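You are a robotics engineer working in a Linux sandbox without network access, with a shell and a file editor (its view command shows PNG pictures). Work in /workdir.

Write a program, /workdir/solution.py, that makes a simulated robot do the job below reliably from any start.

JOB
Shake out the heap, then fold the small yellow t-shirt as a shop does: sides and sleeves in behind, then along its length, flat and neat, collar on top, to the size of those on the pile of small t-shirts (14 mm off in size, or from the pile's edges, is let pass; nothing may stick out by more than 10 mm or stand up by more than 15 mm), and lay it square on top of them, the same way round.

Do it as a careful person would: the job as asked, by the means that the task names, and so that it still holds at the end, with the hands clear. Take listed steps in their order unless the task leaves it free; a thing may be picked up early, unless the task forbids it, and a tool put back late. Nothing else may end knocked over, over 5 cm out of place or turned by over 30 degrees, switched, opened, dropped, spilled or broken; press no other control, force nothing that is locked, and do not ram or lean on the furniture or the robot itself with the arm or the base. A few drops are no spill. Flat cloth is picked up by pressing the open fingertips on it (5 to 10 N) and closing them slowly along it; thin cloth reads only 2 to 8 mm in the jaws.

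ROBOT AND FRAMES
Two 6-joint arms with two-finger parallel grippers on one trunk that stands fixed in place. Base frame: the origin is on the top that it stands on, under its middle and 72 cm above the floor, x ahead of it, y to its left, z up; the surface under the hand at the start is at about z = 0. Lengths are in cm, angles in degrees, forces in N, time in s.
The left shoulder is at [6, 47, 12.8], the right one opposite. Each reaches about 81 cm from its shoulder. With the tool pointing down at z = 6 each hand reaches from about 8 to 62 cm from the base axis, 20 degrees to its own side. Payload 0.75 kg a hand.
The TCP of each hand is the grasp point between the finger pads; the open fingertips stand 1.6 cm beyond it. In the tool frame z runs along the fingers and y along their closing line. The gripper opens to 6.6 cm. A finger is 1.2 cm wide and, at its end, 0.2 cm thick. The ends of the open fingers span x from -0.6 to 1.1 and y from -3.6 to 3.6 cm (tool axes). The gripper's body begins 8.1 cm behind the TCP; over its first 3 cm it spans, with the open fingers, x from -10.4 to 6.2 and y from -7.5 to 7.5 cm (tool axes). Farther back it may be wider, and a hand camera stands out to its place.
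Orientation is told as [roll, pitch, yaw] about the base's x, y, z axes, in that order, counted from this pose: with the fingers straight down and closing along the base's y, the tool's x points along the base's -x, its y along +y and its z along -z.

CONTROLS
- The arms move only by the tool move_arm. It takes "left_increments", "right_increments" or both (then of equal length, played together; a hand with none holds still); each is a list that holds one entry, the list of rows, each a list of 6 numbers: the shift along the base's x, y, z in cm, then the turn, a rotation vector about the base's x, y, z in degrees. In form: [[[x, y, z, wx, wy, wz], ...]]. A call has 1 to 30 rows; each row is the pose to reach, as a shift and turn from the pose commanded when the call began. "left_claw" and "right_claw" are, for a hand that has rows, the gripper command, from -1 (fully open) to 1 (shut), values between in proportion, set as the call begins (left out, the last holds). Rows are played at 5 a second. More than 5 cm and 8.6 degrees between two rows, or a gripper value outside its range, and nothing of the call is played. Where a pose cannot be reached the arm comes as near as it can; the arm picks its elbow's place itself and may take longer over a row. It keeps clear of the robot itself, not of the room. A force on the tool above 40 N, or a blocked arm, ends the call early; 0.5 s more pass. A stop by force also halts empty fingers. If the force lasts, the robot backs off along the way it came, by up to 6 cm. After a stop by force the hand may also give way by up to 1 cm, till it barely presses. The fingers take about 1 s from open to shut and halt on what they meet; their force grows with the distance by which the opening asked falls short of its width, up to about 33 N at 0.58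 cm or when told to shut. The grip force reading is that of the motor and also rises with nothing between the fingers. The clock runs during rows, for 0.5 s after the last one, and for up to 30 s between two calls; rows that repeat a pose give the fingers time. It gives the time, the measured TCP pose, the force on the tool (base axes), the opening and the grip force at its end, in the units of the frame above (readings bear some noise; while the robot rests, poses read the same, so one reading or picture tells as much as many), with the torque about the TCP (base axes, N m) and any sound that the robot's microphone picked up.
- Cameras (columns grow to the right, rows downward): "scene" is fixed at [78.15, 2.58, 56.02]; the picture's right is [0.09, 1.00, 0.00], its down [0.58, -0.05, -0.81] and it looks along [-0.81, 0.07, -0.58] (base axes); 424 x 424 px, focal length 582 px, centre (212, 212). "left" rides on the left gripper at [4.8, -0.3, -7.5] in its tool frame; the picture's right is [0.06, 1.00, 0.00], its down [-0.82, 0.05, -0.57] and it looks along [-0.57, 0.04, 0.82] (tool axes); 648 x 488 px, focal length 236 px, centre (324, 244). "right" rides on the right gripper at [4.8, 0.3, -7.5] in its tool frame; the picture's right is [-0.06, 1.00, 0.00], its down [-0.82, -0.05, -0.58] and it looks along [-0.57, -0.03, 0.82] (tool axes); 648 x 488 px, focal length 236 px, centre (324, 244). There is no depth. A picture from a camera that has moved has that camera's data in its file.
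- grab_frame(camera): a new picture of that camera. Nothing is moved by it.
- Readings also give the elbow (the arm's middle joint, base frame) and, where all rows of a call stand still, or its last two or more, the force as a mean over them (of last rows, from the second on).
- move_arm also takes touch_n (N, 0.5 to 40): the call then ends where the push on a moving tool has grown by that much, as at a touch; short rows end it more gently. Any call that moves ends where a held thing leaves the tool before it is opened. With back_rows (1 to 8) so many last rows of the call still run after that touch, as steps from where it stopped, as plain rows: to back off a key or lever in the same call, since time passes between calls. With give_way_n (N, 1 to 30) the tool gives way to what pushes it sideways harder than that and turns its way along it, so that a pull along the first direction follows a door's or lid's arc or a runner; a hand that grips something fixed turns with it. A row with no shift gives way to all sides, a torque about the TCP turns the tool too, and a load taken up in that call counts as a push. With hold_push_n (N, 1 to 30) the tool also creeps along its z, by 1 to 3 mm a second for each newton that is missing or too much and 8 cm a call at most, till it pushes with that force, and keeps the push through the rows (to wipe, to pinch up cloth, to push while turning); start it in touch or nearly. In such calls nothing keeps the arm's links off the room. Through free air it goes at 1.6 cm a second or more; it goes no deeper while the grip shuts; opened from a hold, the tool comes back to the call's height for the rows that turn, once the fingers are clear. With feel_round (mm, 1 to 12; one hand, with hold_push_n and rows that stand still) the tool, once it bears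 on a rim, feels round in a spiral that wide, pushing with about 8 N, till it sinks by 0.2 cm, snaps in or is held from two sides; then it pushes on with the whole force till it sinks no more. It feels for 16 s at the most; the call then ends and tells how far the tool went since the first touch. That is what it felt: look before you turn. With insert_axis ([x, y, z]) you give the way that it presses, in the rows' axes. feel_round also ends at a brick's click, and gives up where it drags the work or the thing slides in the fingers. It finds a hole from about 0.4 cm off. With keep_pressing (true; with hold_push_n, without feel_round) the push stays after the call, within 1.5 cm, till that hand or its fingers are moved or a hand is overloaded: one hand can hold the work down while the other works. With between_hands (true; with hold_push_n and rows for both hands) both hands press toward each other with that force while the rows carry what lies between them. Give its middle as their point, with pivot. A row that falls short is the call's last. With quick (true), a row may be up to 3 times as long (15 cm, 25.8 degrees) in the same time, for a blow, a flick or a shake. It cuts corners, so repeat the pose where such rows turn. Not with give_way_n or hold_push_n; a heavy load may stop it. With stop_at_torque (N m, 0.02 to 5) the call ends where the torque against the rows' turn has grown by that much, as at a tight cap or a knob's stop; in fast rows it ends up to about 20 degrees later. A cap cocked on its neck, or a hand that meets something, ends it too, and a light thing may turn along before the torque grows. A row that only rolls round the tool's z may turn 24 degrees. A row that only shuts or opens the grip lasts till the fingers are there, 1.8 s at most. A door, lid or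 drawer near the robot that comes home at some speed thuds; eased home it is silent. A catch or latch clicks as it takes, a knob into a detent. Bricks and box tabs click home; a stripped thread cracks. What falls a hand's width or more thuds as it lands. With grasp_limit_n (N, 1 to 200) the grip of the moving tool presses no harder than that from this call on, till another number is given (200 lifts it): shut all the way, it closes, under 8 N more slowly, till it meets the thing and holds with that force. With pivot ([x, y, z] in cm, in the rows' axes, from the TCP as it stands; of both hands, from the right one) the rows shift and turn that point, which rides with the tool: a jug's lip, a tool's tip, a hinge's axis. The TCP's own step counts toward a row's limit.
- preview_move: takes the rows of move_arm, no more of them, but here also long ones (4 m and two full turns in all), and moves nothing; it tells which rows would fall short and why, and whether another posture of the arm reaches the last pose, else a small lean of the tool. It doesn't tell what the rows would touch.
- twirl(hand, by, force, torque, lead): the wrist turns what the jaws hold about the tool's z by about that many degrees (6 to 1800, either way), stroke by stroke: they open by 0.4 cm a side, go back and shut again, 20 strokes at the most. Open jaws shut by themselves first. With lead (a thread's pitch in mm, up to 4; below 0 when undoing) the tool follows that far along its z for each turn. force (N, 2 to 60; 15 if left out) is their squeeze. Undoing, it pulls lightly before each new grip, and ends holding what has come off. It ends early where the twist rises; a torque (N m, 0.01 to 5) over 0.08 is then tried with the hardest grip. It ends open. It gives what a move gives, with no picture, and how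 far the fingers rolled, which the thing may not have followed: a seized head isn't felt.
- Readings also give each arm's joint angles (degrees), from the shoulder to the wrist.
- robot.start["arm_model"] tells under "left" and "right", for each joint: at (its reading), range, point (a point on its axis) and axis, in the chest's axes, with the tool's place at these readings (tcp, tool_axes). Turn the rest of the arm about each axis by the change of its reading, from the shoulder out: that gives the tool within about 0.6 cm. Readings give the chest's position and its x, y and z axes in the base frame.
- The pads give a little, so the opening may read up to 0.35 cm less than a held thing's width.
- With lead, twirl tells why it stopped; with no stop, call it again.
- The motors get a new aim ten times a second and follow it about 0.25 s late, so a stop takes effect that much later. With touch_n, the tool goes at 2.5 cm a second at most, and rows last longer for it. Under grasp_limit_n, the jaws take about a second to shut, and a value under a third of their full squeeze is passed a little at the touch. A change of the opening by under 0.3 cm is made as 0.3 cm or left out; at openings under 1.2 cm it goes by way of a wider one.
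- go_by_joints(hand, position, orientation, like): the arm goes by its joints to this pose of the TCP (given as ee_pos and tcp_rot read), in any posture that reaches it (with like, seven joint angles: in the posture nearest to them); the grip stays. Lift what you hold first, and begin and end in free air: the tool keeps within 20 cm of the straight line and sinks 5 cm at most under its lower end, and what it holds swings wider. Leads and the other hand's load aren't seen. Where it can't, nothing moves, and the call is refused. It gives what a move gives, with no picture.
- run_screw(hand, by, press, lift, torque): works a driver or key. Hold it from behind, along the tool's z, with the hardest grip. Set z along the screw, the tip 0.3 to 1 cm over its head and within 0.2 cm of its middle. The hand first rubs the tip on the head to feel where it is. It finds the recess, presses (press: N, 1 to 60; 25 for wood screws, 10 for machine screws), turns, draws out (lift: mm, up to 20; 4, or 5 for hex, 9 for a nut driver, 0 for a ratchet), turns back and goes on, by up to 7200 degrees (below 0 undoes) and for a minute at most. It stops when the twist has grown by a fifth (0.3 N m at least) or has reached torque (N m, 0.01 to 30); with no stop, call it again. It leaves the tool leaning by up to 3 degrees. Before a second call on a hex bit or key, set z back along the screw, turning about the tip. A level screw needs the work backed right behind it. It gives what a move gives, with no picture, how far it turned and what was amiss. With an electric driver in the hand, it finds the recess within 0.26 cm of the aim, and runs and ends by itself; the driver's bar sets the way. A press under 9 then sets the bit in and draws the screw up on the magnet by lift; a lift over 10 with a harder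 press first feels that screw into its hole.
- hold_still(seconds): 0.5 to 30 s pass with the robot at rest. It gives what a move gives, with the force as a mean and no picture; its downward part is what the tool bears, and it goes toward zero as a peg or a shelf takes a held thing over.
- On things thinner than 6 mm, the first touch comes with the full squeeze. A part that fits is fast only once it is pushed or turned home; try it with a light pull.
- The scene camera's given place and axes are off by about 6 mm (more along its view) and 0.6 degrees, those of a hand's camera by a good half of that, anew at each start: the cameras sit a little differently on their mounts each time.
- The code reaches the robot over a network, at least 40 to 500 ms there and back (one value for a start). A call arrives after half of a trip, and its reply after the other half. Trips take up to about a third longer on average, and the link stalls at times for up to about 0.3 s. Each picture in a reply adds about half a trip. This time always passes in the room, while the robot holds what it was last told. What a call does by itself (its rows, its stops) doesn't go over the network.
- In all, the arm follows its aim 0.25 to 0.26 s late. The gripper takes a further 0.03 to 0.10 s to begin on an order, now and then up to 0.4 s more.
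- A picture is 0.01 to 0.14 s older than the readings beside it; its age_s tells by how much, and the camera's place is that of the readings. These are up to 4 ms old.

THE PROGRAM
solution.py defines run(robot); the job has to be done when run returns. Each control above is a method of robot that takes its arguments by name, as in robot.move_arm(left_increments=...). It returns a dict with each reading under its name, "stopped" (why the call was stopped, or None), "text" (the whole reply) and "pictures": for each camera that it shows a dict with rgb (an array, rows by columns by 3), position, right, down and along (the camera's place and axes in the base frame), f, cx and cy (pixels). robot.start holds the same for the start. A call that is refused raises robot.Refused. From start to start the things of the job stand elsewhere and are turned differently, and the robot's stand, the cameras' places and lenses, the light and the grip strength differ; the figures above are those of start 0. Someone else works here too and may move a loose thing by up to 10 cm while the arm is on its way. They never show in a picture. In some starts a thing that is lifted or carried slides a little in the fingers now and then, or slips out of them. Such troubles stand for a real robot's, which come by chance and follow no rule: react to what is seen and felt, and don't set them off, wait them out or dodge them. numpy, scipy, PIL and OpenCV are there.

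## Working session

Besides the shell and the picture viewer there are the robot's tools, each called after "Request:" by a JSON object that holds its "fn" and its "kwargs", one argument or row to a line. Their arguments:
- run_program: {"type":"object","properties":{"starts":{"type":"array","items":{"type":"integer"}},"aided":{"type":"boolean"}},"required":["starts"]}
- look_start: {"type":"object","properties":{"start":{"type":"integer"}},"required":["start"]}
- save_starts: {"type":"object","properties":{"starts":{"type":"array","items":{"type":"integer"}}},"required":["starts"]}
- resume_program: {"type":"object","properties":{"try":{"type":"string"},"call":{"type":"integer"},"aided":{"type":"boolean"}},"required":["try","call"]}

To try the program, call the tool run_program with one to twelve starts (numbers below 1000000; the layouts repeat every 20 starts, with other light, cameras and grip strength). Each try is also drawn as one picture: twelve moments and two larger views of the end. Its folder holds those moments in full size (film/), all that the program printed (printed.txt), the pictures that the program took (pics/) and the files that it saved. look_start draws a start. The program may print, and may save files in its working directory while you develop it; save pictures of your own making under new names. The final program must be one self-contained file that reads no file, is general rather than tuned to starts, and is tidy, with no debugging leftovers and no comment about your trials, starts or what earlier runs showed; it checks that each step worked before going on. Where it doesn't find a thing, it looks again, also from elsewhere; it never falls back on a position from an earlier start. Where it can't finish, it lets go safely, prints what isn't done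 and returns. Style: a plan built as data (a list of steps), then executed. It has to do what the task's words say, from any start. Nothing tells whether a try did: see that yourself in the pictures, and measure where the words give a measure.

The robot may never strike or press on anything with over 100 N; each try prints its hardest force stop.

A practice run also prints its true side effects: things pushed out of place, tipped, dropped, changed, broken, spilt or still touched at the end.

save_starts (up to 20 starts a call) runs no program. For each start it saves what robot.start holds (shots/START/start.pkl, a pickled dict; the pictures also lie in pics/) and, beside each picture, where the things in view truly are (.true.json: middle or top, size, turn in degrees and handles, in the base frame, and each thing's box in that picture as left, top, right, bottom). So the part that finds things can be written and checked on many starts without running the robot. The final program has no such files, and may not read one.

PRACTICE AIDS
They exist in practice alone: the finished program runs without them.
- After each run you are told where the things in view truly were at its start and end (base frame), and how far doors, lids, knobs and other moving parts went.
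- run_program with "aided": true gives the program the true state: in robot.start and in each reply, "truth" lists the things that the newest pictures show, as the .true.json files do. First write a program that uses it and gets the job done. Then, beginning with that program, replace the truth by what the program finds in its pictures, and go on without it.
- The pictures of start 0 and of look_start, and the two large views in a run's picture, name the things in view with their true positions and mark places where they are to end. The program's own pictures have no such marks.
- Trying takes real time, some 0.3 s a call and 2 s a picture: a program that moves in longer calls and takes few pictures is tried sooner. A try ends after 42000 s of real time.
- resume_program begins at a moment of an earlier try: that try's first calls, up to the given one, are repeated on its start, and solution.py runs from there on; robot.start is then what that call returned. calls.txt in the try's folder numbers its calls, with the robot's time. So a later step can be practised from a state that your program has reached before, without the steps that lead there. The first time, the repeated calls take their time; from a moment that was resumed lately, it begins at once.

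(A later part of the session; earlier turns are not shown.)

```bash
cd /workdir && cat src/d_cloth.py src/e_find.py src/g_push.py
```

```text
# ---------------------------------------------------------------- the shirt as seen from above

# The shirt's pattern: how far each place is from the middle line, and how far down from the collar.
NAPE, NECK, SEAM, CUFF_TOP, CUFF_END = (0, 1.2), (4.4, 0), (11.2, 3.3), (20.0, 10.2), (16.2, 16.0)
ARMPIT, HEM_CORNER, HEM_MIDDLE = (12.4, 14.8), (12.7, 34.2), (0, 34.6)
HALF_PATTERN = np.array([NAPE, NECK, SEAM, CUFF_TOP, CUFF_END, ARMPIT, HEM_CORNER, HEM_MIDDLE], float)
PATTERN = np.r_[HALF_PATTERN, HALF_PATTERN[-2:0:-1] * [-1, 1]]
PACE = 0.5


class Frame(NamedTuple):
    """Where a shirt lies: the point between the collar's two tips, and the azimuth from hem to collar."""
    origin: np.ndarray
    up: float

    @property
    def axes(self):
        return np.array([heading(self.up + 90), -heading(self.up)])

    def point(self, place, side=1):
        return self.origin + np.multiply(place, [side, 1]) @ self.axes

    def place(self, points):
        return (points - self.origin) @ self.axes.T


LEVEL = Frame(np.zeros(3), 0.0)


def paced(loop, smoothing):
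    """Evenly spaced points along a closed line, running anticlockwise, and the outward normal at each."""
    loop = loop if cv2.contourArea(np.float32(loop[:, :2]), True) > 0 else loop[::-1]
    loop = np.r_[loop, loop[:1]]
    run = np.r_[0, np.cumsum(norm(np.diff(loop, axis=0)))]
    points = np.stack([np.interp(np.arange(0, run[-1], PACE), run, column) for column in loop.T], 1)
    ahead = gaussian_filter1d(points, smoothing, axis=0, order=1, mode="wrap")
    return points, np.cross(ahead, UP) / np.maximum(norm(ahead), 1e-6)[:, None]


class Patch:
    """A region of the map with its outline."""

    def __init__(self, mask, seen):
        self.mask = binary_fill_holes(largest(blur(mask, 0.8) > 0.5))
        self.seen = seen & ~grown(mask & ~grown(self.mask, 2), 2)
        self.area = self.mask.sum() * CELL ** 2
        self.depth = CELL * (distance_transform_edt(self.mask) - distance_transform_edt(~self.mask) + 0.5 - self.mask)
        self.outline = self.normals = np.zeros((0, 3))
        if self.area > 4:
            cells = max(cv2.findContours(np.uint8(self.mask), cv2.RETR_EXTERNAL, cv2.CHAIN_APPROX_NONE)[0], key=len)
            loop = gaussian_filter1d(MAP[cells[:, 0, 1], cells[:, 0, 0]], 0.8, axis=0, mode="wrap")
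            self.outline, self.normals = paced(loop, 1.2)
            self.outline += self.normals * CELL / 2
            self.centre = MAP[self.mask].mean(0)
        self.in_sight = on_map(shrunk(seen, 3), self.outline) > 0.5

    def corners(self):
        """The outline's convex corners, each with its inward direction and how sharp it is."""
        def bend(reach):
            back, ahead = (np.roll(self.outline, by, 0) - self.outline for by in (reach, -reach))
            return wrap(azimuth(ahead.T) - azimuth(-back.T)), back + ahead

        (fine, _), (coarse, inward) = bend(2), bend(5)
        sharpness = np.minimum(fine + 15, coarse) / 90
        peaks = (fine + coarse == maximum_filter1d(fine + coarse, 9, mode="wrap")) & (sharpness > 0.4)
        peaks &= minimum_filter1d(self.in_sight, 5, mode="wrap")
        return [Corner(self.outline[i], unit(inward[i]), min(sharpness[i], 1.0)) for i in np.flatnonzero(peaks)]


class Corner(NamedTuple):
    point: np.ndarray
    inward: np.ndarray
    worth: float


def on_map(values, points):
    cells = (np.asarray(points)[..., :2] - MAP_ORIGIN) / CELL
    return map_coordinates(np.float32(values), cells.reshape(-1, 2).T, order=1, mode="nearest").reshape(cells.shape[:-1])


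def seen_from(view, pixels, z, region=True):
    seen = view.sample(view.open_pixels(), MAP + z * UP) > 0.99
    return Patch(region & seen & (view.sample(pixels, MAP + z * UP) > 0.5), seen)


def common(patches):
    """What some view shows and no view rules out."""
    shown = np.any([patch.mask for patch in patches], 0)
    ruled_out = np.any([patch.seen & (patch.depth < -CELL) for patch in patches], 0)
    return Patch(shown & ~ruled_out, np.any([patch.seen for patch in patches], 0))


class Cloth:
    """The yellow shirt on the table, from several views."""

    def __init__(self, views, z=0.3, region=True):
        self.views, self.z = views, z
        self.sights = [seen_from(view, view.yellow, z, region) for view in views]
        self.patch = common(self.sights)

    def loose_ends(self):
        """Corners to take hold of. Those that lie flat show at one spot from all sides, and are worth more."""
        found = [(view, corner) for view, sight in zip(self.views, self.sights) if sight.area > 4
                 for corner in sight.corners() if on_map(self.patch.depth, corner.point) > -0.8]
        ends = [corner._replace(worth=0.3 * corner.worth) for corner in self.patch.corners()]
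        for view, corner in found:
            alike = [(v, c) for v, c in found if norm(c.point - corner.point) < 0.7 and c.inward @ corner.inward > 0.7]
            slants = [(v.place - corner.point) / v.place[2] for v, _ in alike]
            flat = min(max(norm(a - b) for a in slants for b in slants) / 0.6, 1)
            point, inward, worth = (np.mean(values, 0) for values in zip(*(c for _, c in alike)))
            ends.append(Corner(point, unit(inward), worth * (0.5 + 0.5 * flat)))
        kept = []
        for end in sorted(ends, key=lambda end: -end.worth):
            if all(norm(end.point - other.point) > 2.5 for other in kept):
                kept.append(end)
        return kept

    def hem_likeness(self, a, b):
        """How much two corners look like the hem's: square, as far apart as it is long, and a straight edge between."""
        along, apart = unit(b.point - a.point), norm(b.point - a.point)
        crooked = abs(on_map(self.patch.depth, np.linspace(a.point, b.point, 16))).mean()
        askew = max(abs(a.inward @ along - 0.8), abs(b.inward @ along + 0.8))
        return np.exp(-((apart - 24.8) / 3.5) ** 2 - (crooked / 0.7) ** 2 - (askew / 0.4) ** 2) * min(a.worth, b.worth, 0.5) * 2


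class Match:
    """A pattern laid over a patch so that as much of their outlines as can be runs together."""

    def __init__(self, patch, frame, pattern=PATTERN):
        self.patch, self.frame = patch, frame
        own_edge, own_normals = paced(LEVEL.point(pattern), 1.2)
        self.places = LEVEL.place(own_edge)
        outline, normals = patch.outline[patch.in_sight], patch.normals[patch.in_sight]
        tree = cKDTree(np.c_[outline, 2 * normals])
        for reach in (2.5, 2.0, 1.5, 1.5, 1.0, 1.0, 1.0, 1.0):
            rot = turn(self.frame.up * UP)
            edge = self.frame.origin + own_edge @ rot.T
            apart, nearest = tree.query(np.c_[edge, 2 * own_normals @ rot.T])
            self.support = np.exp(-0.5 * (apart / reach) ** 2)
            normal = normals[nearest]
            slopes = np.c_[normal[:, :2], np.cross(edge - self.frame.origin, normal)[:, 2]] * self.support[:, None]
            off = ((outline[nearest] - edge) * normal).sum(1) * self.support
            change = np.linalg.solve(slopes.T @ slopes + 0.1 * np.eye(3), slopes.T @ off)
            self.frame = Frame(self.frame.origin + at(change), self.frame.up + np.degrees(change[2]))
        cells = (self.frame.point(pattern)[:, :2] - MAP_ORIGIN) / CELL
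        inside = cv2.fillPoly(np.zeros(patch.mask.shape, np.uint8), [np.int32(cells[:, ::-1].round())], 1) > 0
        self.filled = (inside & patch.mask).sum() / max(inside.sum(), 1)
        self.spilt = (patch.mask & ~grown(inside, 4)).sum() / patch.mask.sum()
        self.score = self.support.mean() - 0.7 * self.spilt

    def near(self, place, side, radius):
        """How well the outline bears out the pattern round one of its places, from 0 to 1."""
        return self.support[norm(self.places - np.multiply(place, [side, 1])) < radius].mean()


def best_match(patch):
    """Tries the pattern in every direction, at the shift that most pieces of the outline vote for."""
    outline, normals = patch.outline[patch.in_sight], patch.normals[patch.in_sight]
    own_edge, own_normals = paced(LEVEL.point(PATTERN), 1.2)
    guesses = []
    for up in range(0, 360, 6):
        rot = turn(up * UP)
        ours, theirs = np.nonzero(normals @ (own_normals @ rot.T).T > 0.96)
        shifts = outline[ours] - (own_edge @ rot.T)[theirs] - patch.centre
        votes = blur(np.histogram2d(shifts[:, 0], shifts[:, 1], 80, [[-40, 40]] * 2)[0], 1.2)
        middles = np.indices(votes.shape).transpose(1, 2, 0) - 39.5 - 17 * heading(up)[:2]
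        votes *= norm(middles) < 11
        best = np.unravel_index(votes.argmax(), votes.shape)
        guesses.append((votes[best], Frame(patch.centre + at(np.subtract(best, 39.5)), up)))
    peaks = maximum_filter1d([votes for votes, _ in guesses], 3, mode="wrap")
    return max((Match(patch, frame) for (votes, frame), peak in zip(guesses, peaks) if votes == peak),
               key=lambda match: match.score)


class Box(NamedTuple):
    """A folded shirt: its middle, the azimuth of its collar, its width and its length."""
    centre: np.ndarray
    up: float
    width: float
    length: float

    @property
    def frame(self):
        return Frame(self.centre, self.up)

    def beyond(self, points):
        """How far points lie outside the nearest edge."""
        return (abs(self.frame.place(points)) - [self.width / 2, self.length / 2]).max(-1)


def fit_box(patch, up):
    def box(values):
        return Box(at(values), *values[2:])

    outline = patch.outline[patch.in_sight]
    facing = np.exp(4j * np.radians(azimuth(patch.normals[patch.in_sight].T) - up)).sum()
    up += np.degrees(np.angle(facing)) / 4
    guess = np.r_[patch.centre[:2], up, np.ptp(Frame(patch.centre, up).place(outline), axis=0) - 1]
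    return box(least_squares(lambda values: box(values).beyond(outline), guess, loss="cauchy", f_scale=0.5).x)


# ---------------------------------------------------------------- the flowers and the pile

FLOWERS_DOWN, FLOWERS_APART, FLOWERS_ON_PILE = 7.8, 4.35, 0.5
PILE_WIDTH, PILE_LENGTH, PILE_HEIGHT, STACK_HEIGHT = 16.3, 17.8, 4.0, 6.0
MOST_OFF, MOST_OUT, MOST_UP = 1.4, 1.0, 1.5  # What the job lets pass.


def sheet(across, down, pace=CELL):
    """Evenly spaced places between these bounds."""
    return np.stack(np.meshgrid(np.arange(*across, pace), np.arange(*down, pace)), -1)


def flowers(view, ground, grid):
    """The middles of the flowers that a view shows on cloth of one colour, as points of a grid."""
    count, labels, stats, _ = cv2.connectedComponentsWithStats(np.uint8(view.sample(view.petal, grid) > 0.5))
    ground = view.sample(ground, grid)
    blobs = [labels == k for k in range(1, count) if 0.5 < stats[k, cv2.CC_STAT_AREA] * CELL ** 2 < 16]
    return [grid[blob].mean(0) for blob in blobs if ground[grown(blob, 7) & ~grown(blob, 3)].mean() > 0.6]


def flowers_face_up(cloth, frame):
    return any(sum(norm(frame.place(spot) - (0, FLOWERS_DOWN)) < 7
                   for spot in flowers(view, view.yellow, MAP + cloth.z * UP)) >= 2 for view in cloth.views)


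def front_faces_away(view, left, right):
    """Whether a shirt that hangs by its hem from these points has its front away from the robot; None if hidden."""
    along, middle = unit(left - right), (left + right) / 2
    grid = middle + sheet((-12, 12), (14, 46)) @ [along, -UP]
    facing = unit(at(view.place - middle)) @ cross(along, UP)
    found = len(flowers(view, view.yellow, grid))
    if abs(facing) < 0.3 or found == 1:
        return None
    if found:
        return bool(facing > 0)
    yellow, wood = (view.sample(colour, grid[:, 28:-28]).mean(1) for colour in (view.yellow, view.wood))
    collar = np.argmax(wood > 0.6)
    return bool(facing < 0) if collar > 50 and yellow[:collar - 20].min() > 0.8 else None


def pile_in(view):
    """The pile, known by the row of flowers on its white top shirt and by the shade of that shirt's collar."""
    def collar_shade(frame):
        places = sheet((-6.5, 6.5), (-6.5, -1.5))
        light, ring = view.sample(view.light, frame.point(places)), norm((places - (0, -8)) / (5.2, 5.5))
        shade = np.median(light[ring > 1.05]) - np.median(light[(ring > 0.7) & (ring < 0.95)])
        return shade if view.sample(view.white, frame.point(places)).mean() > 0.9 else 0.03

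    spots = flowers(view, view.white, MAP + (PILE_HEIGHT - 0.25) * UP)
    for first, middle, last in itertools.permutations(spots, 3):
        if abs(norm(last - first) - 2 * FLOWERS_APART) < 1.3 and norm((first + last) / 2 - middle) < 0.8:
            row = max((Frame((first + middle + last) / 3, azimuth(last - first) + side) for side in (90, -90)),
                      key=collar_shade)
            return Box(at(row.point((-FLOWERS_ON_PILE, 0))), wrap(row.up), PILE_WIDTH, PILE_LENGTH)
    return None


def surface(views, frame):
    """The heights of the yellow cloth that the first view shows, from how its grain is shifted in the others."""
    places = sheet((-12, 12), (-12, 12), CELL / 2)
    grid = frame.point(places) + STACK_HEIGHT * UP
    lights = [view.sample(view.light, grid) for view in views]
    grains = [np.uint8(np.clip(128 + 1200 * (blur(light, 1) - blur(light, 6)), 0, 255)) for light in lights]
    slants = [(places - frame.place(view.place)) / (view.place[2] - STACK_HEIGHT) for view in views]
    flow = cv2.DISOpticalFlow_create(cv2.DISOPTICAL_FLOW_PRESET_MEDIUM)
    rises = [CELL / 2 * dot(flow.calc(grains[0], grain, None), parallax) / dot(parallax, parallax)
             for grain, parallax in zip(grains, slants - slants[0]) if norm(parallax).min() > 0.15]
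    inside = shrunk(views[0].sample(views[0].yellow, grid) > 0.5, 5)
    return STACK_HEIGHT + (np.median(rises, 0)[inside] if rises and inside.any() else np.zeros(1))


def from_above(cloth):
    """The cloth's patch, each part of it as seen by the camera that is most nearly over that part."""
    weights = [(shrunk(sight.seen, 2) + 1e-6) / (3 + norm(MAP - at(view.place))) ** 4
               for view, sight in zip(cloth.views, cloth.sights)]
    return Patch(np.average([sight.mask for sight in cloth.sights], 0, weights) > 0.5, cloth.patch.seen)


def faults(cloth, pile):
    """What is amiss with the folded shirt on the pile, in words."""
    patch, heights = from_above(cloth), surface(cloth.views, pile.frame)
    body = fit_box(patch, pile.up)
    mid_edges = body.frame.point(np.r_[np.eye(2), -np.eye(2)] * (body.width, body.length) / 2)
    offs = np.array([(places.max(0), -places.min(0)) for places in map(pile.frame.place, (patch.outline, mid_edges))])
    offs -= pile.width / 2, pile.length / 2
    below_collar = patch.outline[body.frame.place(patch.outline)[:, 1] > -body.length / 2]
    measures = [("is {:.0f} mm off in size", abs(offs.sum(1)).max(), MOST_OFF),
                ("is {:.0f} mm off the pile's edge", abs(offs).max(), MOST_OFF),
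                ("sticks out by {:.0f} mm", body.beyond(below_collar).max(), MOST_OUT),
                ("stands up by {:.0f} mm", np.percentile(heights, 99.5) - min(np.median(heights), STACK_HEIGHT), MOST_UP)]
    found = [words.format(10 * value) for words, value, most in measures if round(value, 1) > most]
    if not flowers_face_up(cloth, Frame(pile.frame.point((0, -pile.length / 2)), pile.up)):
        found.append("does not show its front")
    faults.note = np.round(offs.transpose(0, 2, 1).reshape(2, 4), 1).tolist(), np.round([m[1] for m in measures], 1), np.round(np.percentile(heights, [50, 99.5]), 1), round(wrap(body.up - pile.up))  # DEV
    return found


# ---------------------------------------------------------------- sliding the pile

PUSH_HEIGHT, TURN_DRAG = 1.3, 27.0


class Push(NamedTuple):
    """Two fingertips slide the pile along an arc: where they meet it, and the azimuth in which they face it."""
    pile: Box
    goal: Box
    touch: np.ndarray
    facing: float
    risk: float

    def at_part(self, part):
        """The place of the touch, and the pile's turn, after so much of the way."""
        spin, chord = wrap(self.goal.up - self.pile.up), self.goal.centre - self.pile.centre
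        stretch = part * np.sinc(part * spin / 360) / np.sinc(spin / 360)
        centre = self.pile.centre + stretch * turn((part - 1) * spin / 2 * UP) @ chord
        return centre + turn(part * spin * UP) @ (self.touch - self.pile.centre), part * spin


def plan_push(pile, goal):
    """The push along one arc to the goal. Its risk is under 1 where the fingers neither slip nor lose touch."""
    spin, chord = wrap(goal.up - pile.up), goal.centre - pile.centre
    course = azimuth(chord) - spin / 2
    quarter = round(wrap(course - pile.up) / 90)
    facing = pile.up + 90 * quarter
    depth, breadth = (pile.width, pile.length) if quarter % 2 else (pile.length, pile.width)
    slant = np.radians(wrap(course - facing))
    lever = -TURN_DRAG * np.radians(spin) / max(norm(chord), 0.1) / np.cos(slant) - depth / 2 * np.tan(slant)
    along = np.clip(lever, 5 - breadth / 2, breadth / 2 - 5)
    risk = max(abs(slant) / 0.4, abs(lever - along) / 1.5, abs(spin) / max(norm(chord), 0.1) / 4)
    return Push(pile, goal, pile.centre - depth / 2 * heading(facing) + along * heading(facing + 90), facing, risk)


def push_poses(push):
    """A hand and its poses: high before the pile, low before it, along the arc, back from it and high again."""
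    for lean, hand, flip in itertools.product((22, 15, 8), HANDS[::-1], (0, 180)):
        def pose(part, back, z):
            touch, spin = push.at_part(part)
            facing = push.facing + spin
            return Pose(at(touch - back * heading(facing), z), attitude(facing + flip, lean, facing))

        poses = [pose(0, 3.5, 13), pose(0, 3, 4), pose(0, 2.5, PUSH_HEIGHT),
                 *(pose(part, 0.6, PUSH_HEIGHT) for part in np.linspace(0, 1, 7)), pose(1, 3, 1.5), pose(1, 5, 13)]
        if all(in_reach(hand, p) for p in poses) and all(passable({hand: a}, {hand: b}) for a, b in zip(poses, poses[1:])):
            with contextlib.suppress(Setback):
                way(PARK, {hand: poses[-1]})
                return hand, way(PARK, {hand: poses[0]}), [{hand: p} for p in poses[1:]]
    raise Setback("no hand can push the pile that way")


def out_of_hand(pile):
    """By how much the pile stands too far for the left hand, or too near to the trunk for the right one."""
    stretch = max(norm(at(pile.frame.point((4.5, down)) - SHOULDER["left"])) for down in (-9, 9.5))
    return max(stretch - 68.3, 2 * (21 - pile.frame.point((-5.8, 9.5))[0]))


def pushes_into_reach(pile, outline):
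    """Pushes that bring the pile within reach of both hands and keep it off the outline, with their costs."""
    for x, y, spin in itertools.product(range(22, 40), range(-26, -10), range(-25, 46, 5)):
        goal = pile._replace(centre=at((x, y)), up=pile.up + spin)
        if out_of_hand(goal) < 0 and goal.beyond(outline).min() > 2.5:
            push = plan_push(pile, goal)
            yield (max(push.risk, 0.5) + norm(goal.centre - pile.centre) / 25 + abs(spin) / 100
                   + max(out_of_hand(goal), -3.5) / 3 + max(x - 31, 0) / 15), push


def pushes_toward(pile, home):
    """Pushes that end at or near the pile's own place, or else half way there, with their costs."""
    for part, x, y, spin in itertools.product((1, 0.5), *[(-6, -4, -2, -1, 0, 1, 2, 4, 6)] * 2, range(-24, 25, 6)):
        push = plan_push(pile, pile._replace(centre=pile.centre + part * (home.centre - pile.centre) + (x, y, 0),
                                             up=pile.up + part * wrap(home.up - pile.up) + spin))
        yield 4 * max(push.risk, 0.7) + np.hypot(x, y) + abs(spin) / 6 - 10 * part, push
```

```bash
cd /workdir && cat src/f_hands.py src/h_routes.py
```

```text
# ---------------------------------------------------------------- taking hold of cloth

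# From here the two hands' cameras see the whole work area, and each is out of the other's way.
PARK = {hand: Pose(np.array([27, 4 + 24.5 * SIDE[hand], 40]), attitude(-90 * SIDE[hand], 15)) for hand in HANDS}
MIDDLE = np.array([30.0, 6.0, 0.0])  # Of the part of the table that both hands reach.
CAMERA_PLACE = np.array([-4.8, 0, 9.1])
LEANS = np.array(sorted(((a, b, 0) for a, b in itertools.product(range(-60, 61, 5), repeat=2) if np.hypot(a, b) < 63),
                        key=norm))
LEAN_TURNS = Rotation.from_rotvec(LEANS, degrees=True).as_matrix()
HOVER, PINCH_FORCE, EMPTY_GAP = 4.0, 8.0, 0.11


class Grip(NamedTuple):
    """Where to pinch, the azimuth of the closing line, by how much it may differ, and the opening."""
    point: np.ndarray
    line: float
    play: float = 30
    gap: float = 3.5
    keeps_lean: bool = False  # Pinched cloth turns with the fingers, so a hand that rights itself spreads it.


def corner_grip(corner):
    return Grip(corner.point + 1.3 * corner.inward, azimuth(corner.inward) + 90, 45)


def wish(tip, spin=0.0, lean=0.0, toward=0.0):
    """A place for the fingertips, with the hand's turn from its stance: the yaw and lean in which it carries."""
    return Pose(tip, attitude(spin, lean, toward))


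def strain(hand, stance, wishes):
    """By how many degrees, on average, the hand has to lean away from the wishes to reach them."""
    fits = [in_reach(hand, Pose(tip, LEAN_TURNS @ rot @ attitude(*stance))) for tip, rot in wishes]
    return np.where(fits, norm(LEANS), 180).min(1).mean()


def holds(hand, grip, wishes):
    """The ways in which a hand can make a grip and then follow the wishes, as (cost, stance, pose)."""
    spins = np.array([0] + [azimuth(rot[:, 0]) + outward(hand, grip.point) - outward(hand, tip) for tip, rot in wishes])
    for off, flip in itertools.product(np.arange(-grip.play, grip.play + 1, 15), (-90, 90)):
        yaw = grip.line + off + flip
        roll = abs(wrap(yaw - outward(hand, grip.point)) + spins).max()
        for lean in (0, 10, -10, 20, -20, 30, -28, 40):
            lowest_corner = attitude(yaw, lean) @ [np.interp(lean, [-10, 0, 10, 40], [0.6, 0, -0.6, -1.0]), 0, 0]
            pose, stance = Pose(at(grip.point) - lowest_corner, attitude(yaw, lean)), (yaw, lean * grip.keeps_lean)
            if roll < 160 and in_reach(hand, pose) and in_reach(hand, pose.shifted(HOVER * UP), 0.5):
                cost = abs(off) / 30 + abs(lean) / 40 + (lean / 30) ** 2 + (roll / 125) ** 4
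                yield cost + (strain(hand, stance, wishes) if grip.keeps_lean else 0), stance, pose


def above(pose):
    return pose.shifted(HOVER * UP + 5 * pose.rot[:, 2])


def eased(station, before=None):
    """The same places with the hands leaning just enough for reach and room, and no wrist unwound since before."""
    poses, fits = {**PARK, **station}, dict.fromkeys(HANDS, np.array([0]))
    for hand, (tip, rot) in station.items():
        leaning = Pose(tip, LEAN_TURNS @ rot)
        rolled = wrist_roll(hand, leaning) - wrist_roll(hand, (before or station)[hand])
        fits[hand] = np.flatnonzero(in_reach(hand, leaning) & (abs(rolled) < 170))
    for some in (slice(1), slice(30), slice(0, 150, 3), slice(0, None, 7)):
        pairs = dict(zip(HANDS, np.ix_(*(fits[hand][some] for hand in HANDS))))
        room = room_between({hand: Pose(tip, LEAN_TURNS[pairs[hand]] @ rot) for hand, (tip, rot) in poses.items()})
        if (room > 1).any():
            cost = np.where(room > 1, sum(norm(LEANS[pairs[hand]]) ** 2 for hand in HANDS), np.inf)
            best = dict(zip(HANDS, np.unravel_index(cost.argmin(), cost.shape)))
            return {hand: Pose(tip, LEAN_TURNS[fits[hand][some][best[hand]]] @ rot) for hand, (tip, rot) in station.items()}
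    raise Setback("a place is out of reach")


def passable(start, end):
    longest = max(norm(pose.tip - start[hand].tip) for hand, pose in end.items())
    steps = [{hand: start[hand].toward(pose, part) for hand, pose in end.items()}
             for part in np.linspace(0, 1, 4 + int(longest / 8))]
    return (all(room_between({**PARK, **step}) > 0 and all(in_reach(*item, 0) for item in step.items())
                for step in steps[1:-1])
            and all(abs(np.diff([wrist_roll(hand, step[hand]) for step in steps])).max() < 180 for hand in end))


def midway(hand, start, end):
    """The pose half way, with the wrist rolled the way round that its joint allows."""
    pose = start.toward(end, 0.5)
    roll = (wrist_roll(hand, start) + wrist_roll(hand, end)) / 2
    return Pose(pose.tip, pose.rot @ attitude(roll - wrist_roll(hand, pose)))


def way(start, end, halvings=3):
    """Stations that lead from start to end."""
    if passable(start, end):
        return [end]
    if not halvings:
        raise Setback("the way is blocked")
    middle = eased({hand: midway(hand, start[hand], pose) for hand, pose in end.items()})
    return way(start, middle, halvings - 1) + way(middle, end, halvings - 1)


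def route_poses(start, stances, wishes):
    stations = [start]
    for wished in wishes:
        end = eased({hand: Pose(tip, rot @ attitude(*stances[hand])) for hand, (tip, rot) in wished.items()}, stations[-1])
        stations += way(stations[-1], end)
    return stations[1:]


class Hold(NamedTuple):
    """For each hand its grip, its stance, and the pose in which it pinches."""
    grips: dict
    stances: dict
    poses: dict


def choose_hold(grips, route):
    """Which hand makes which grip, and how, so that the route (a function of {hand: grip}) can be gone after it."""
    options = []
    for order in itertools.permutations(HANDS, len(grips)):
        shares = dict(zip(order, grips))
        if wishes := route(shares):
            for choice in itertools.product(*(holds(hand, grip, [wished[hand] for wished in wishes])
                                              for hand, grip in shares.items())):
                cost = sum(cost - SIDE[hand] * pose.tip[1] / 20 for hand, (cost, _, pose) in zip(order, choice))
                options.append((cost, shares, choice))
    tried = set()
    for _, shares, choice in sorted(options, key=lambda option: option[0]):
        stances, poses = ({hand: hold[k] for hand, hold in zip(shares, choice)} for k in (1, 2))
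        if len(tried) < 40 and tuple(stances.items()) not in tried and room_between({**PARK, **poses}) > 1:
            tried.add(tuple(stances.items()))
            with contextlib.suppress(Setback):
                way(PARK, eased({hand: above(pose) for hand, pose in poses.items()}))
                last = route_poses(poses, stances, route(shares))[-1]
                way(PARK, eased({hand: above(pose) for hand, pose in last.items()}))
                return Hold(shares, stances, poses)
    raise Setback("the hands cannot get at the cloth there")


def viewpoints(target, slant, bearing, distance=30):
    """Poses of the right hand whose camera sees the target past the fingers, from that side; the easiest first."""
    sight = -np.cos(np.radians(slant)) * UP - np.sin(np.radians(slant)) * heading(bearing)
    poses = []
    for yaw in range(0, 360, 15):
        rot = attitude(yaw, slant, bearing + 180) @ attitude(0, -50)
        poses.append(Pose(target - distance * sight - rot @ CAMERA_PLACE, rot))
    return sorted((pose for pose in poses if in_reach("right", pose, 2)),
                  key=lambda pose: -pose.rot[2, 2] - 0.2 * pose.rot[:, 0] @ heading(outward("right", pose.tip)))


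def outline_shift(patch, closer, point):
    """By how much a closer look shows the outline round a point shifted, and how ill it fits even so."""
    apart = norm(patch.outline - at(point))
    near = (apart < apart.min() + 4) & (on_map(shrunk(closer.seen, 3), patch.outline) > 0.5)
    if near.sum() < 6:
        return np.zeros(3), 0.0
    shifts = np.array([(x, y, 0) for x, y in itertools.product(np.arange(-1.5, 1.51, 0.1), repeat=2)])
    misfits = np.minimum(abs(on_map(closer.depth, patch.outline[near] + shifts[:, None])), 1.5).mean(1)
    best = np.argmin(misfits + 0.08 * norm(shifts))
    # A straight piece of outline tells nothing about a shift along it.
    telling, axes = np.linalg.eigh(patch.normals[near].T @ patch.normals[near] / near.sum())
    return axes @ ((telling > 0.12) * (shifts[best] @ axes)), misfits[best]


class Hands(Arms):
    """Pinches cloth, carries it along a route and lets go."""

    def __init__(self, robot):
        super().__init__(robot)
        self.stances, self.taken_at, self.station = {}, {}, {}

    def park(self):
        stations = [PARK]
        with contextlib.suppress(Setback):
            stations = way(self.aim, PARK)
        if any(norm(self.aim[hand].tip - PARK[hand].tip) > 2 for hand in HANDS):
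            self.move(*stations, step=10, rest=1, gaps=dict.fromkeys(HANDS, FULL_GAP))

    def survey(self, z=0.3):
        self.park()
        return Cloth([self.look(hand) for hand in HANDS], z)

    def look_from(self, target, slant, bearing):
        for pose in viewpoints(target, slant, bearing)[:8]:
            with contextlib.suppress(Setback):
                way(PARK, {"right": pose})
                self.go(*way(self.aim, {"right": pose}), step=10, rest=1, gaps={"right": FULL_GAP})
                break
        return self.look("right")

    def take(self, cloth, hold, floor=0.0, flat=True):
        """Makes the grips of a hold after a close look at each, and tries them with a short lift."""
        poses = {hand: pose.shifted(floor * UP) for hand, pose in hold.poses.items()}
        self.go(*way(self.aim, {**PARK, **eased({hand: above(pose) for hand, pose in poses.items()})}),
                {hand: pose.shifted((HOVER + cloth.z - floor) * UP) for hand, pose in poses.items()},
                step=10, rest=1, gaps={hand: grip.gap for hand, grip in hold.grips.items()})
        self.stances, self.taken_at, self.station = hold.stances, {}, hold.poses
        for hand, grip in hold.grips.items():
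            self.take_stock(hand)
            shift, misfit = outline_shift(cloth.patch, Cloth([self.look(hand)], cloth.z).patch, grip.point)
            self.robot.say("aim", hand, np.round(grip.point, 1), np.round(shift, 1), round(misfit, 2))  # DEV
            if misfit > (0.8 if flat else 1.4):
                raise Setback("the shirt is no longer where it was seen")
            if flat and misfit < 0.3:
                poses[hand] = poses[hand].shifted(shift)
        self.go(*({hand: pose.shifted(z * UP) for hand, pose in poses.items()} for z in (0.9, 0.1)), step=3)
        self.play({hand: [self.aim[hand]] * 3 for hand in poses}, dict.fromkeys(poses, 0), hold_push_n=PINCH_FORCE)
        self.check_hold()
        self.taken_at = {hand: self.pose(hand) for hand in poses}
        self.go({hand: self.aim[hand].shifted((SAG + 2.5) * UP) for hand in poses}, step=1.9, rest=1)
        self.check_hold()

    def go(self, *stations, **options):
        if not self.move(*stations, **options):
            raise Setback(self.state["stopped"] or "a hand did not get to its place")

    def check_hold(self):
        if any(self.gap(hand) < EMPTY_GAP for hand in self.stances):
            raise Setback("the cloth is not in the fingers")

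    def carry(self, wishes, **options):
        stations = route_poses(self.station, self.stances, wishes)
        self.station = stations[-1]
        self.go(*stations, **options)
        self.check_hold()

    def let_go(self, brush=None, gap=3.0):
        """Opens the fingers, brushes them along to the wished places to lay the pinched ends down, and draws back."""
        ends = {hand: self.aim[hand] for hand in self.stances}
        clear = {hand: pose.shifted(HOVER * UP) for hand, pose in ends.items()}
        with contextlib.suppress(Setback):
            ends = route_poses(self.station, self.stances, [brush])[-1] if brush else ends
            clear = eased({hand: above(pose) for hand, pose in ends.items()})
        paths = {hand: [self.aim[hand].toward(end, part) for part in (0.1, 0.4, 1)]
                 + [end.toward(clear[hand], part) for part in (0.25, 0.6, 1)] for hand, end in ends.items()}
        if paths:
            self.play(paths, dict.fromkeys(paths, gap), quick=True)
        self.stances = {}

    def put_down(self):
        """Brings what is still held down: where it was taken if that is near, else drawn out over the free table."""
        holding = [hand for hand in self.stances if hand in self.taken_at and self.gap(hand) > EMPTY_GAP]
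        carried = [self.aim[hand].tip - self.taken_at[hand].tip for hand in holding]
        if any(shift[2] > 26 or norm(at(shift)) > 15 for shift in carried):
            drawn = np.mean([SIDE[hand] for hand in holding]) * np.array([0, 9, 0])
            wishes = [{hand: wish(at(self.aim[hand].tip, max(self.aim[hand].tip[2], 24))) for hand in self.stances}]
            wishes += [{hand: wish(MIDDLE + shift + (0, 9 * SIDE[hand], 0)) for hand in self.stances}
                       for shift in ((-6, 0, 38) - drawn, (12, 0, 2) + drawn)]
            with contextlib.suppress(Setback):
                self.move(*route_poses(self.aim, self.stances, wishes))
        elif holding:
            self.move({hand: pose.shifted(UP) for hand, pose in self.taken_at.items()})
        self.let_go()


# ---------------------------------------------------------------- the routes of the hands

class Lay(NamedTuple):
    """How a hanging shirt is drawn out on the table."""
    end: np.ndarray  # Where the hands let go.
    course: float
    run: float
    lean: float = 0.0
    brush: tuple = (0.0, 1.4)  # How much farther the opened fingers go, and at which height.

    @property
    def line(self):
        """The azimuth from the right hand to the left one."""
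        return (self.course + 120) % 180 - 30


AWAY = Lay(at((46.5, 4.5), 1.3), 0, 30)
SIDEWAYS = Lay(at((27, -5.5), 1.0), -90, 21.5, 20, (4.5, 0.4))
INWARD = Lay(at((14, 3), 1.2), 192, 35, 20, (1.5, 1.3))
END_DROP, HEM_DROP, HEM_SPAN, WIDEST_SPAN = 28, 33, 23.5, 36
FOLDING_PLACE = Frame(at((47.05, 6.4)), 12.0)
# How far from the middle line the right (-1) and the left (1) side are creased, at the collar and at the hem.
# The creases run together, so that the lower half stays hidden behind the upper one.
CREASES = {-1: (7.1, 6.6), 1: (7.3, 6.3)}
SIDE_LIFTS = {-1: (13.0, 9.3), 1: (12.0, 8.3)}
LIFT_INSET, LIFT_GAP, LIFT_STRETCH, UPPER_HALF = 1.4, 6.5, 1.4, 17.9
BULGE = 0.3  # The side that is folded last bulges, which shifts the middle of the shirt to the left.
TUCK, LAYING_LEAN = 22, 25  # The fingertips turn toward each other by TUCK, which keeps the hanging halves narrow.


class Hang:
    """A shirt that hangs from both hands by its drop."""

    def __init__(self, grips, drop, span=None):
        self.points, self.drop = {hand: grip.point for hand, grip in grips.items()}, drop
        apart = self.points["left"] - self.points["right"]
        self.line, self.span = 90 + wrap(azimuth(apart) - 90), span or min(norm(apart) - 2, WIDEST_SPAN)

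    def held(self, middle, z, line, slack=0.0, lean=0.0, toward=0.0):
        return {hand: wish(at(middle + SIDE[hand] * (self.span - slack) / 2 * heading(line), z),
                           line - self.line, lean, toward) for hand in HANDS}

    def lift(self, middle=MIDDLE, line=90):
        start, spin = np.mean(list(self.points.values()), 0), line - self.line
        return [{hand: wish(at(point + 0.2 * (middle - start), 7)) for hand, point in self.points.items()},
                self.held((start + middle) / 2, self.drop / 2 + 7, self.line + 0.3 * spin, 1),
                self.held(middle, self.drop + 3, self.line + 0.7 * spin), self.held(middle, self.drop + 5, line)]

    def lay(self, lay):
        """The last station is where the opened fingers brush to."""
        stations = ((lay.run, self.drop + 2.5, 0, 0), (lay.run - 0.5, min(self.drop, lay.run), 0, 0),
                    (6, lay.end[2] + 2.7, 0.5, 0.7), (0, lay.end[2], 1, 1), (-lay.brush[0], lay.brush[1], 1, 1))
        return [self.held(lay.end - back * heading(lay.course), z, lay.line, slack, part * lay.lean, lay.course + 180)
                for back, z, slack, part in stations]


def showing_places(hang, stances, scene):
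    """Where to hang the shirt so that the scene camera sees its lower end past the arms; the best first."""
    found = []
    for x, y, line in itertools.product((24, 30, 36, 42), (0, 6, 12), (70, 90, 110)):
        with contextlib.suppress(Setback):
            poses = eased({hand: Pose(tip, rot @ attitude(*stances[hand]))
                           for hand, (tip, rot) in hang.held(at((x, y)), hang.drop + 5, line).items()})
            targets = np.array([(x, y, z) + side * heading(line) for z in (2, 22) for side in (-5, 5)])
            sight = np.linspace(targets, scene.place, 25).reshape(-1, 1, 3)
            clear = min((norm(sight - arm_balls(*item)) - RADII).min() for item in poses.items())
            inside = (scene.centre - abs(scene.pixels(targets) - scene.centre)).min()
            square = abs(unit(at(scene.place - (x, y, 0))) @ heading(line + 90))
            detour = norm(at((x, y)) - MIDDLE) / 40 + abs(line - 90) / 150
            found.append((min(clear, 4) / 4 + min(inside, 20) / 30 + 2 * min(square, 0.8) - detour, at((x, y)), line))
    return [place[1:] for place in sorted(found, key=lambda place: -place[0])]


def extent(patch, frame, axis, where, band=1.0):
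    """The outline's least and greatest place across (axis 0) or down (axis 1), within a band of the other axis."""
    places = frame.place(patch.outline)
    within = places[abs(places[:, 1 - axis] - where) < band, axis]
    if not len(within):
        raise Spoilt("the shirt is out of shape")
    return within.min(), within.max()


def hem_rolled(patch, frame):
    return np.mean([np.ptp(extent(patch, frame, 1, across, 0.6)) for across in (-6, 0, 6)]) < HEM_MIDDLE[1] - 2


def crease(side, down):
    return np.interp(down, [0, HEM_MIDDLE[1]], CREASES[side])


def side_grips(patch, frame, side):
    """At both ends of the crease: on the shoulder and on the hem."""
    shoulder, hem = CREASES[side]
    top, bottom = extent(patch, frame, 1, side * shoulder, 0.6)[0], extent(patch, frame, 1, side * hem, 0.6)[1]
    return [Grip(frame.point((shoulder, top + 2.6), side), frame.up + 90, 15, 3.0),
            Grip(frame.point((hem, bottom - 1.0), side), frame.up + 45 * side, 15, 3.4)]


def side_route(grips, frame, goal, side):
    """Lifts the crease till side and sleeve hang from it, then carries it out over them to its place in the goal."""
    def wishes(grip):
        across, down = frame.place(grip.point)
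        height = np.interp(down, [0, HEM_MIDDLE[1]], SIDE_LIFTS[side])
        for out, z, leaning, stretch, part in ((-2, 3, 0, 0.5, 0), *[(-height, height, 0.4, 0.9, 0)] * 2,
                                               (-6.8, 6.3, 0.8, 0.9, 0), (-4.5, 3.4, 1, 0.9, 0.15),
                                               (-1, 1.3, 1, 0.5, 1), (0, 1.4, 1, 0.5, 1)):
            place = across + side * out, down + stretch * np.sign(down - HEM_MIDDLE[1] / 2)
            yield wish(at((1 - part) * frame.point(place) + part * goal.point(place), z),
                       part * wrap(goal.up - frame.up), 30 * leaning, frame.up - 90 * side)

    return [dict(zip(grips, station)) for station in zip(*map(wishes, grips.values()))]


def length_route(span, fold, pile):
    """Lifts the strip by its fold, sets both hanging ends on the pile's collar edge and draws the fold to the other."""
    def station(frame, down, z, lean=0.0, tuck=TUCK):
        return {hand: Pose(at(frame.point((span / 2, down), SIDE[hand]), z),
                           attitude(frame.up - fold.up, lean, frame.up) @ attitude(0, tuck, fold.up - 90 * SIDE[hand]))
                for hand in HANDS}

    ridge, goal = LIFT_GAP / 2 - 0.7, Frame(pile.frame.point((-BULGE, 0)), pile.up)
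    drop, end = UPPER_HALF - ridge, PILE_LENGTH / 2 - ridge - 0.25
    return [station(fold, 0, 6, tuck=0), station(fold, 0, PILE_HEIGHT + drop + 1.5)] + [
        station(goal, down, PILE_HEIGHT + z, part * LAYING_LEAN)
        for down, z, part in ((-8.4, drop + 1.5, 0), (-8.0, drop - 1.9, 0), (-3.1, drop - 5.5, 0.2), (end - 4.4, 4.6, 0.7),
                              (end, 2.0, 1), (end + ridge + 1.5, 3.0, 1))]


def pat_route(pile):
    """Presses lightly on the folded shirt, spot by spot, from the sleeves down to the fold."""
    spots = [pile.frame.point((3.0, down), side * (-1) ** row) for row, down in enumerate((-3, -0.5, 2.5, 5.5))
             for side in (-1, 1)]
    tips = [at(spot, PILE_HEIGHT + z) for spot in spots for z in (5, 1.0, 5)]
    return [eased({"right": Pose(tip, attitude(pile.up))}) for tip in [tips[0] + 5 * UP, *tips, tips[-1] + 8 * UP]]


def square_route(pile, depth):
    """Nudges both sides of the folded shirt in, to that depth within the pile's edges, from the fold up."""
    def station(out, down, z):
        return eased({hand: Pose(at(pile.frame.point((PILE_WIDTH / 2 + 0.6 + out, down), SIDE[hand]), PILE_HEIGHT + z),
                                 attitude(pile.up - 90 * SIDE[hand], 20)) for hand in HANDS})

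    return [station(3.5, 2.5, 9), station(3.5, 2.5, 2.5),
            *(station(out, down, 0.25 + depth / 2) for down in (2.5, -2, -6) for out in (3, -depth, 3)), station(4, -6, 9)]
```

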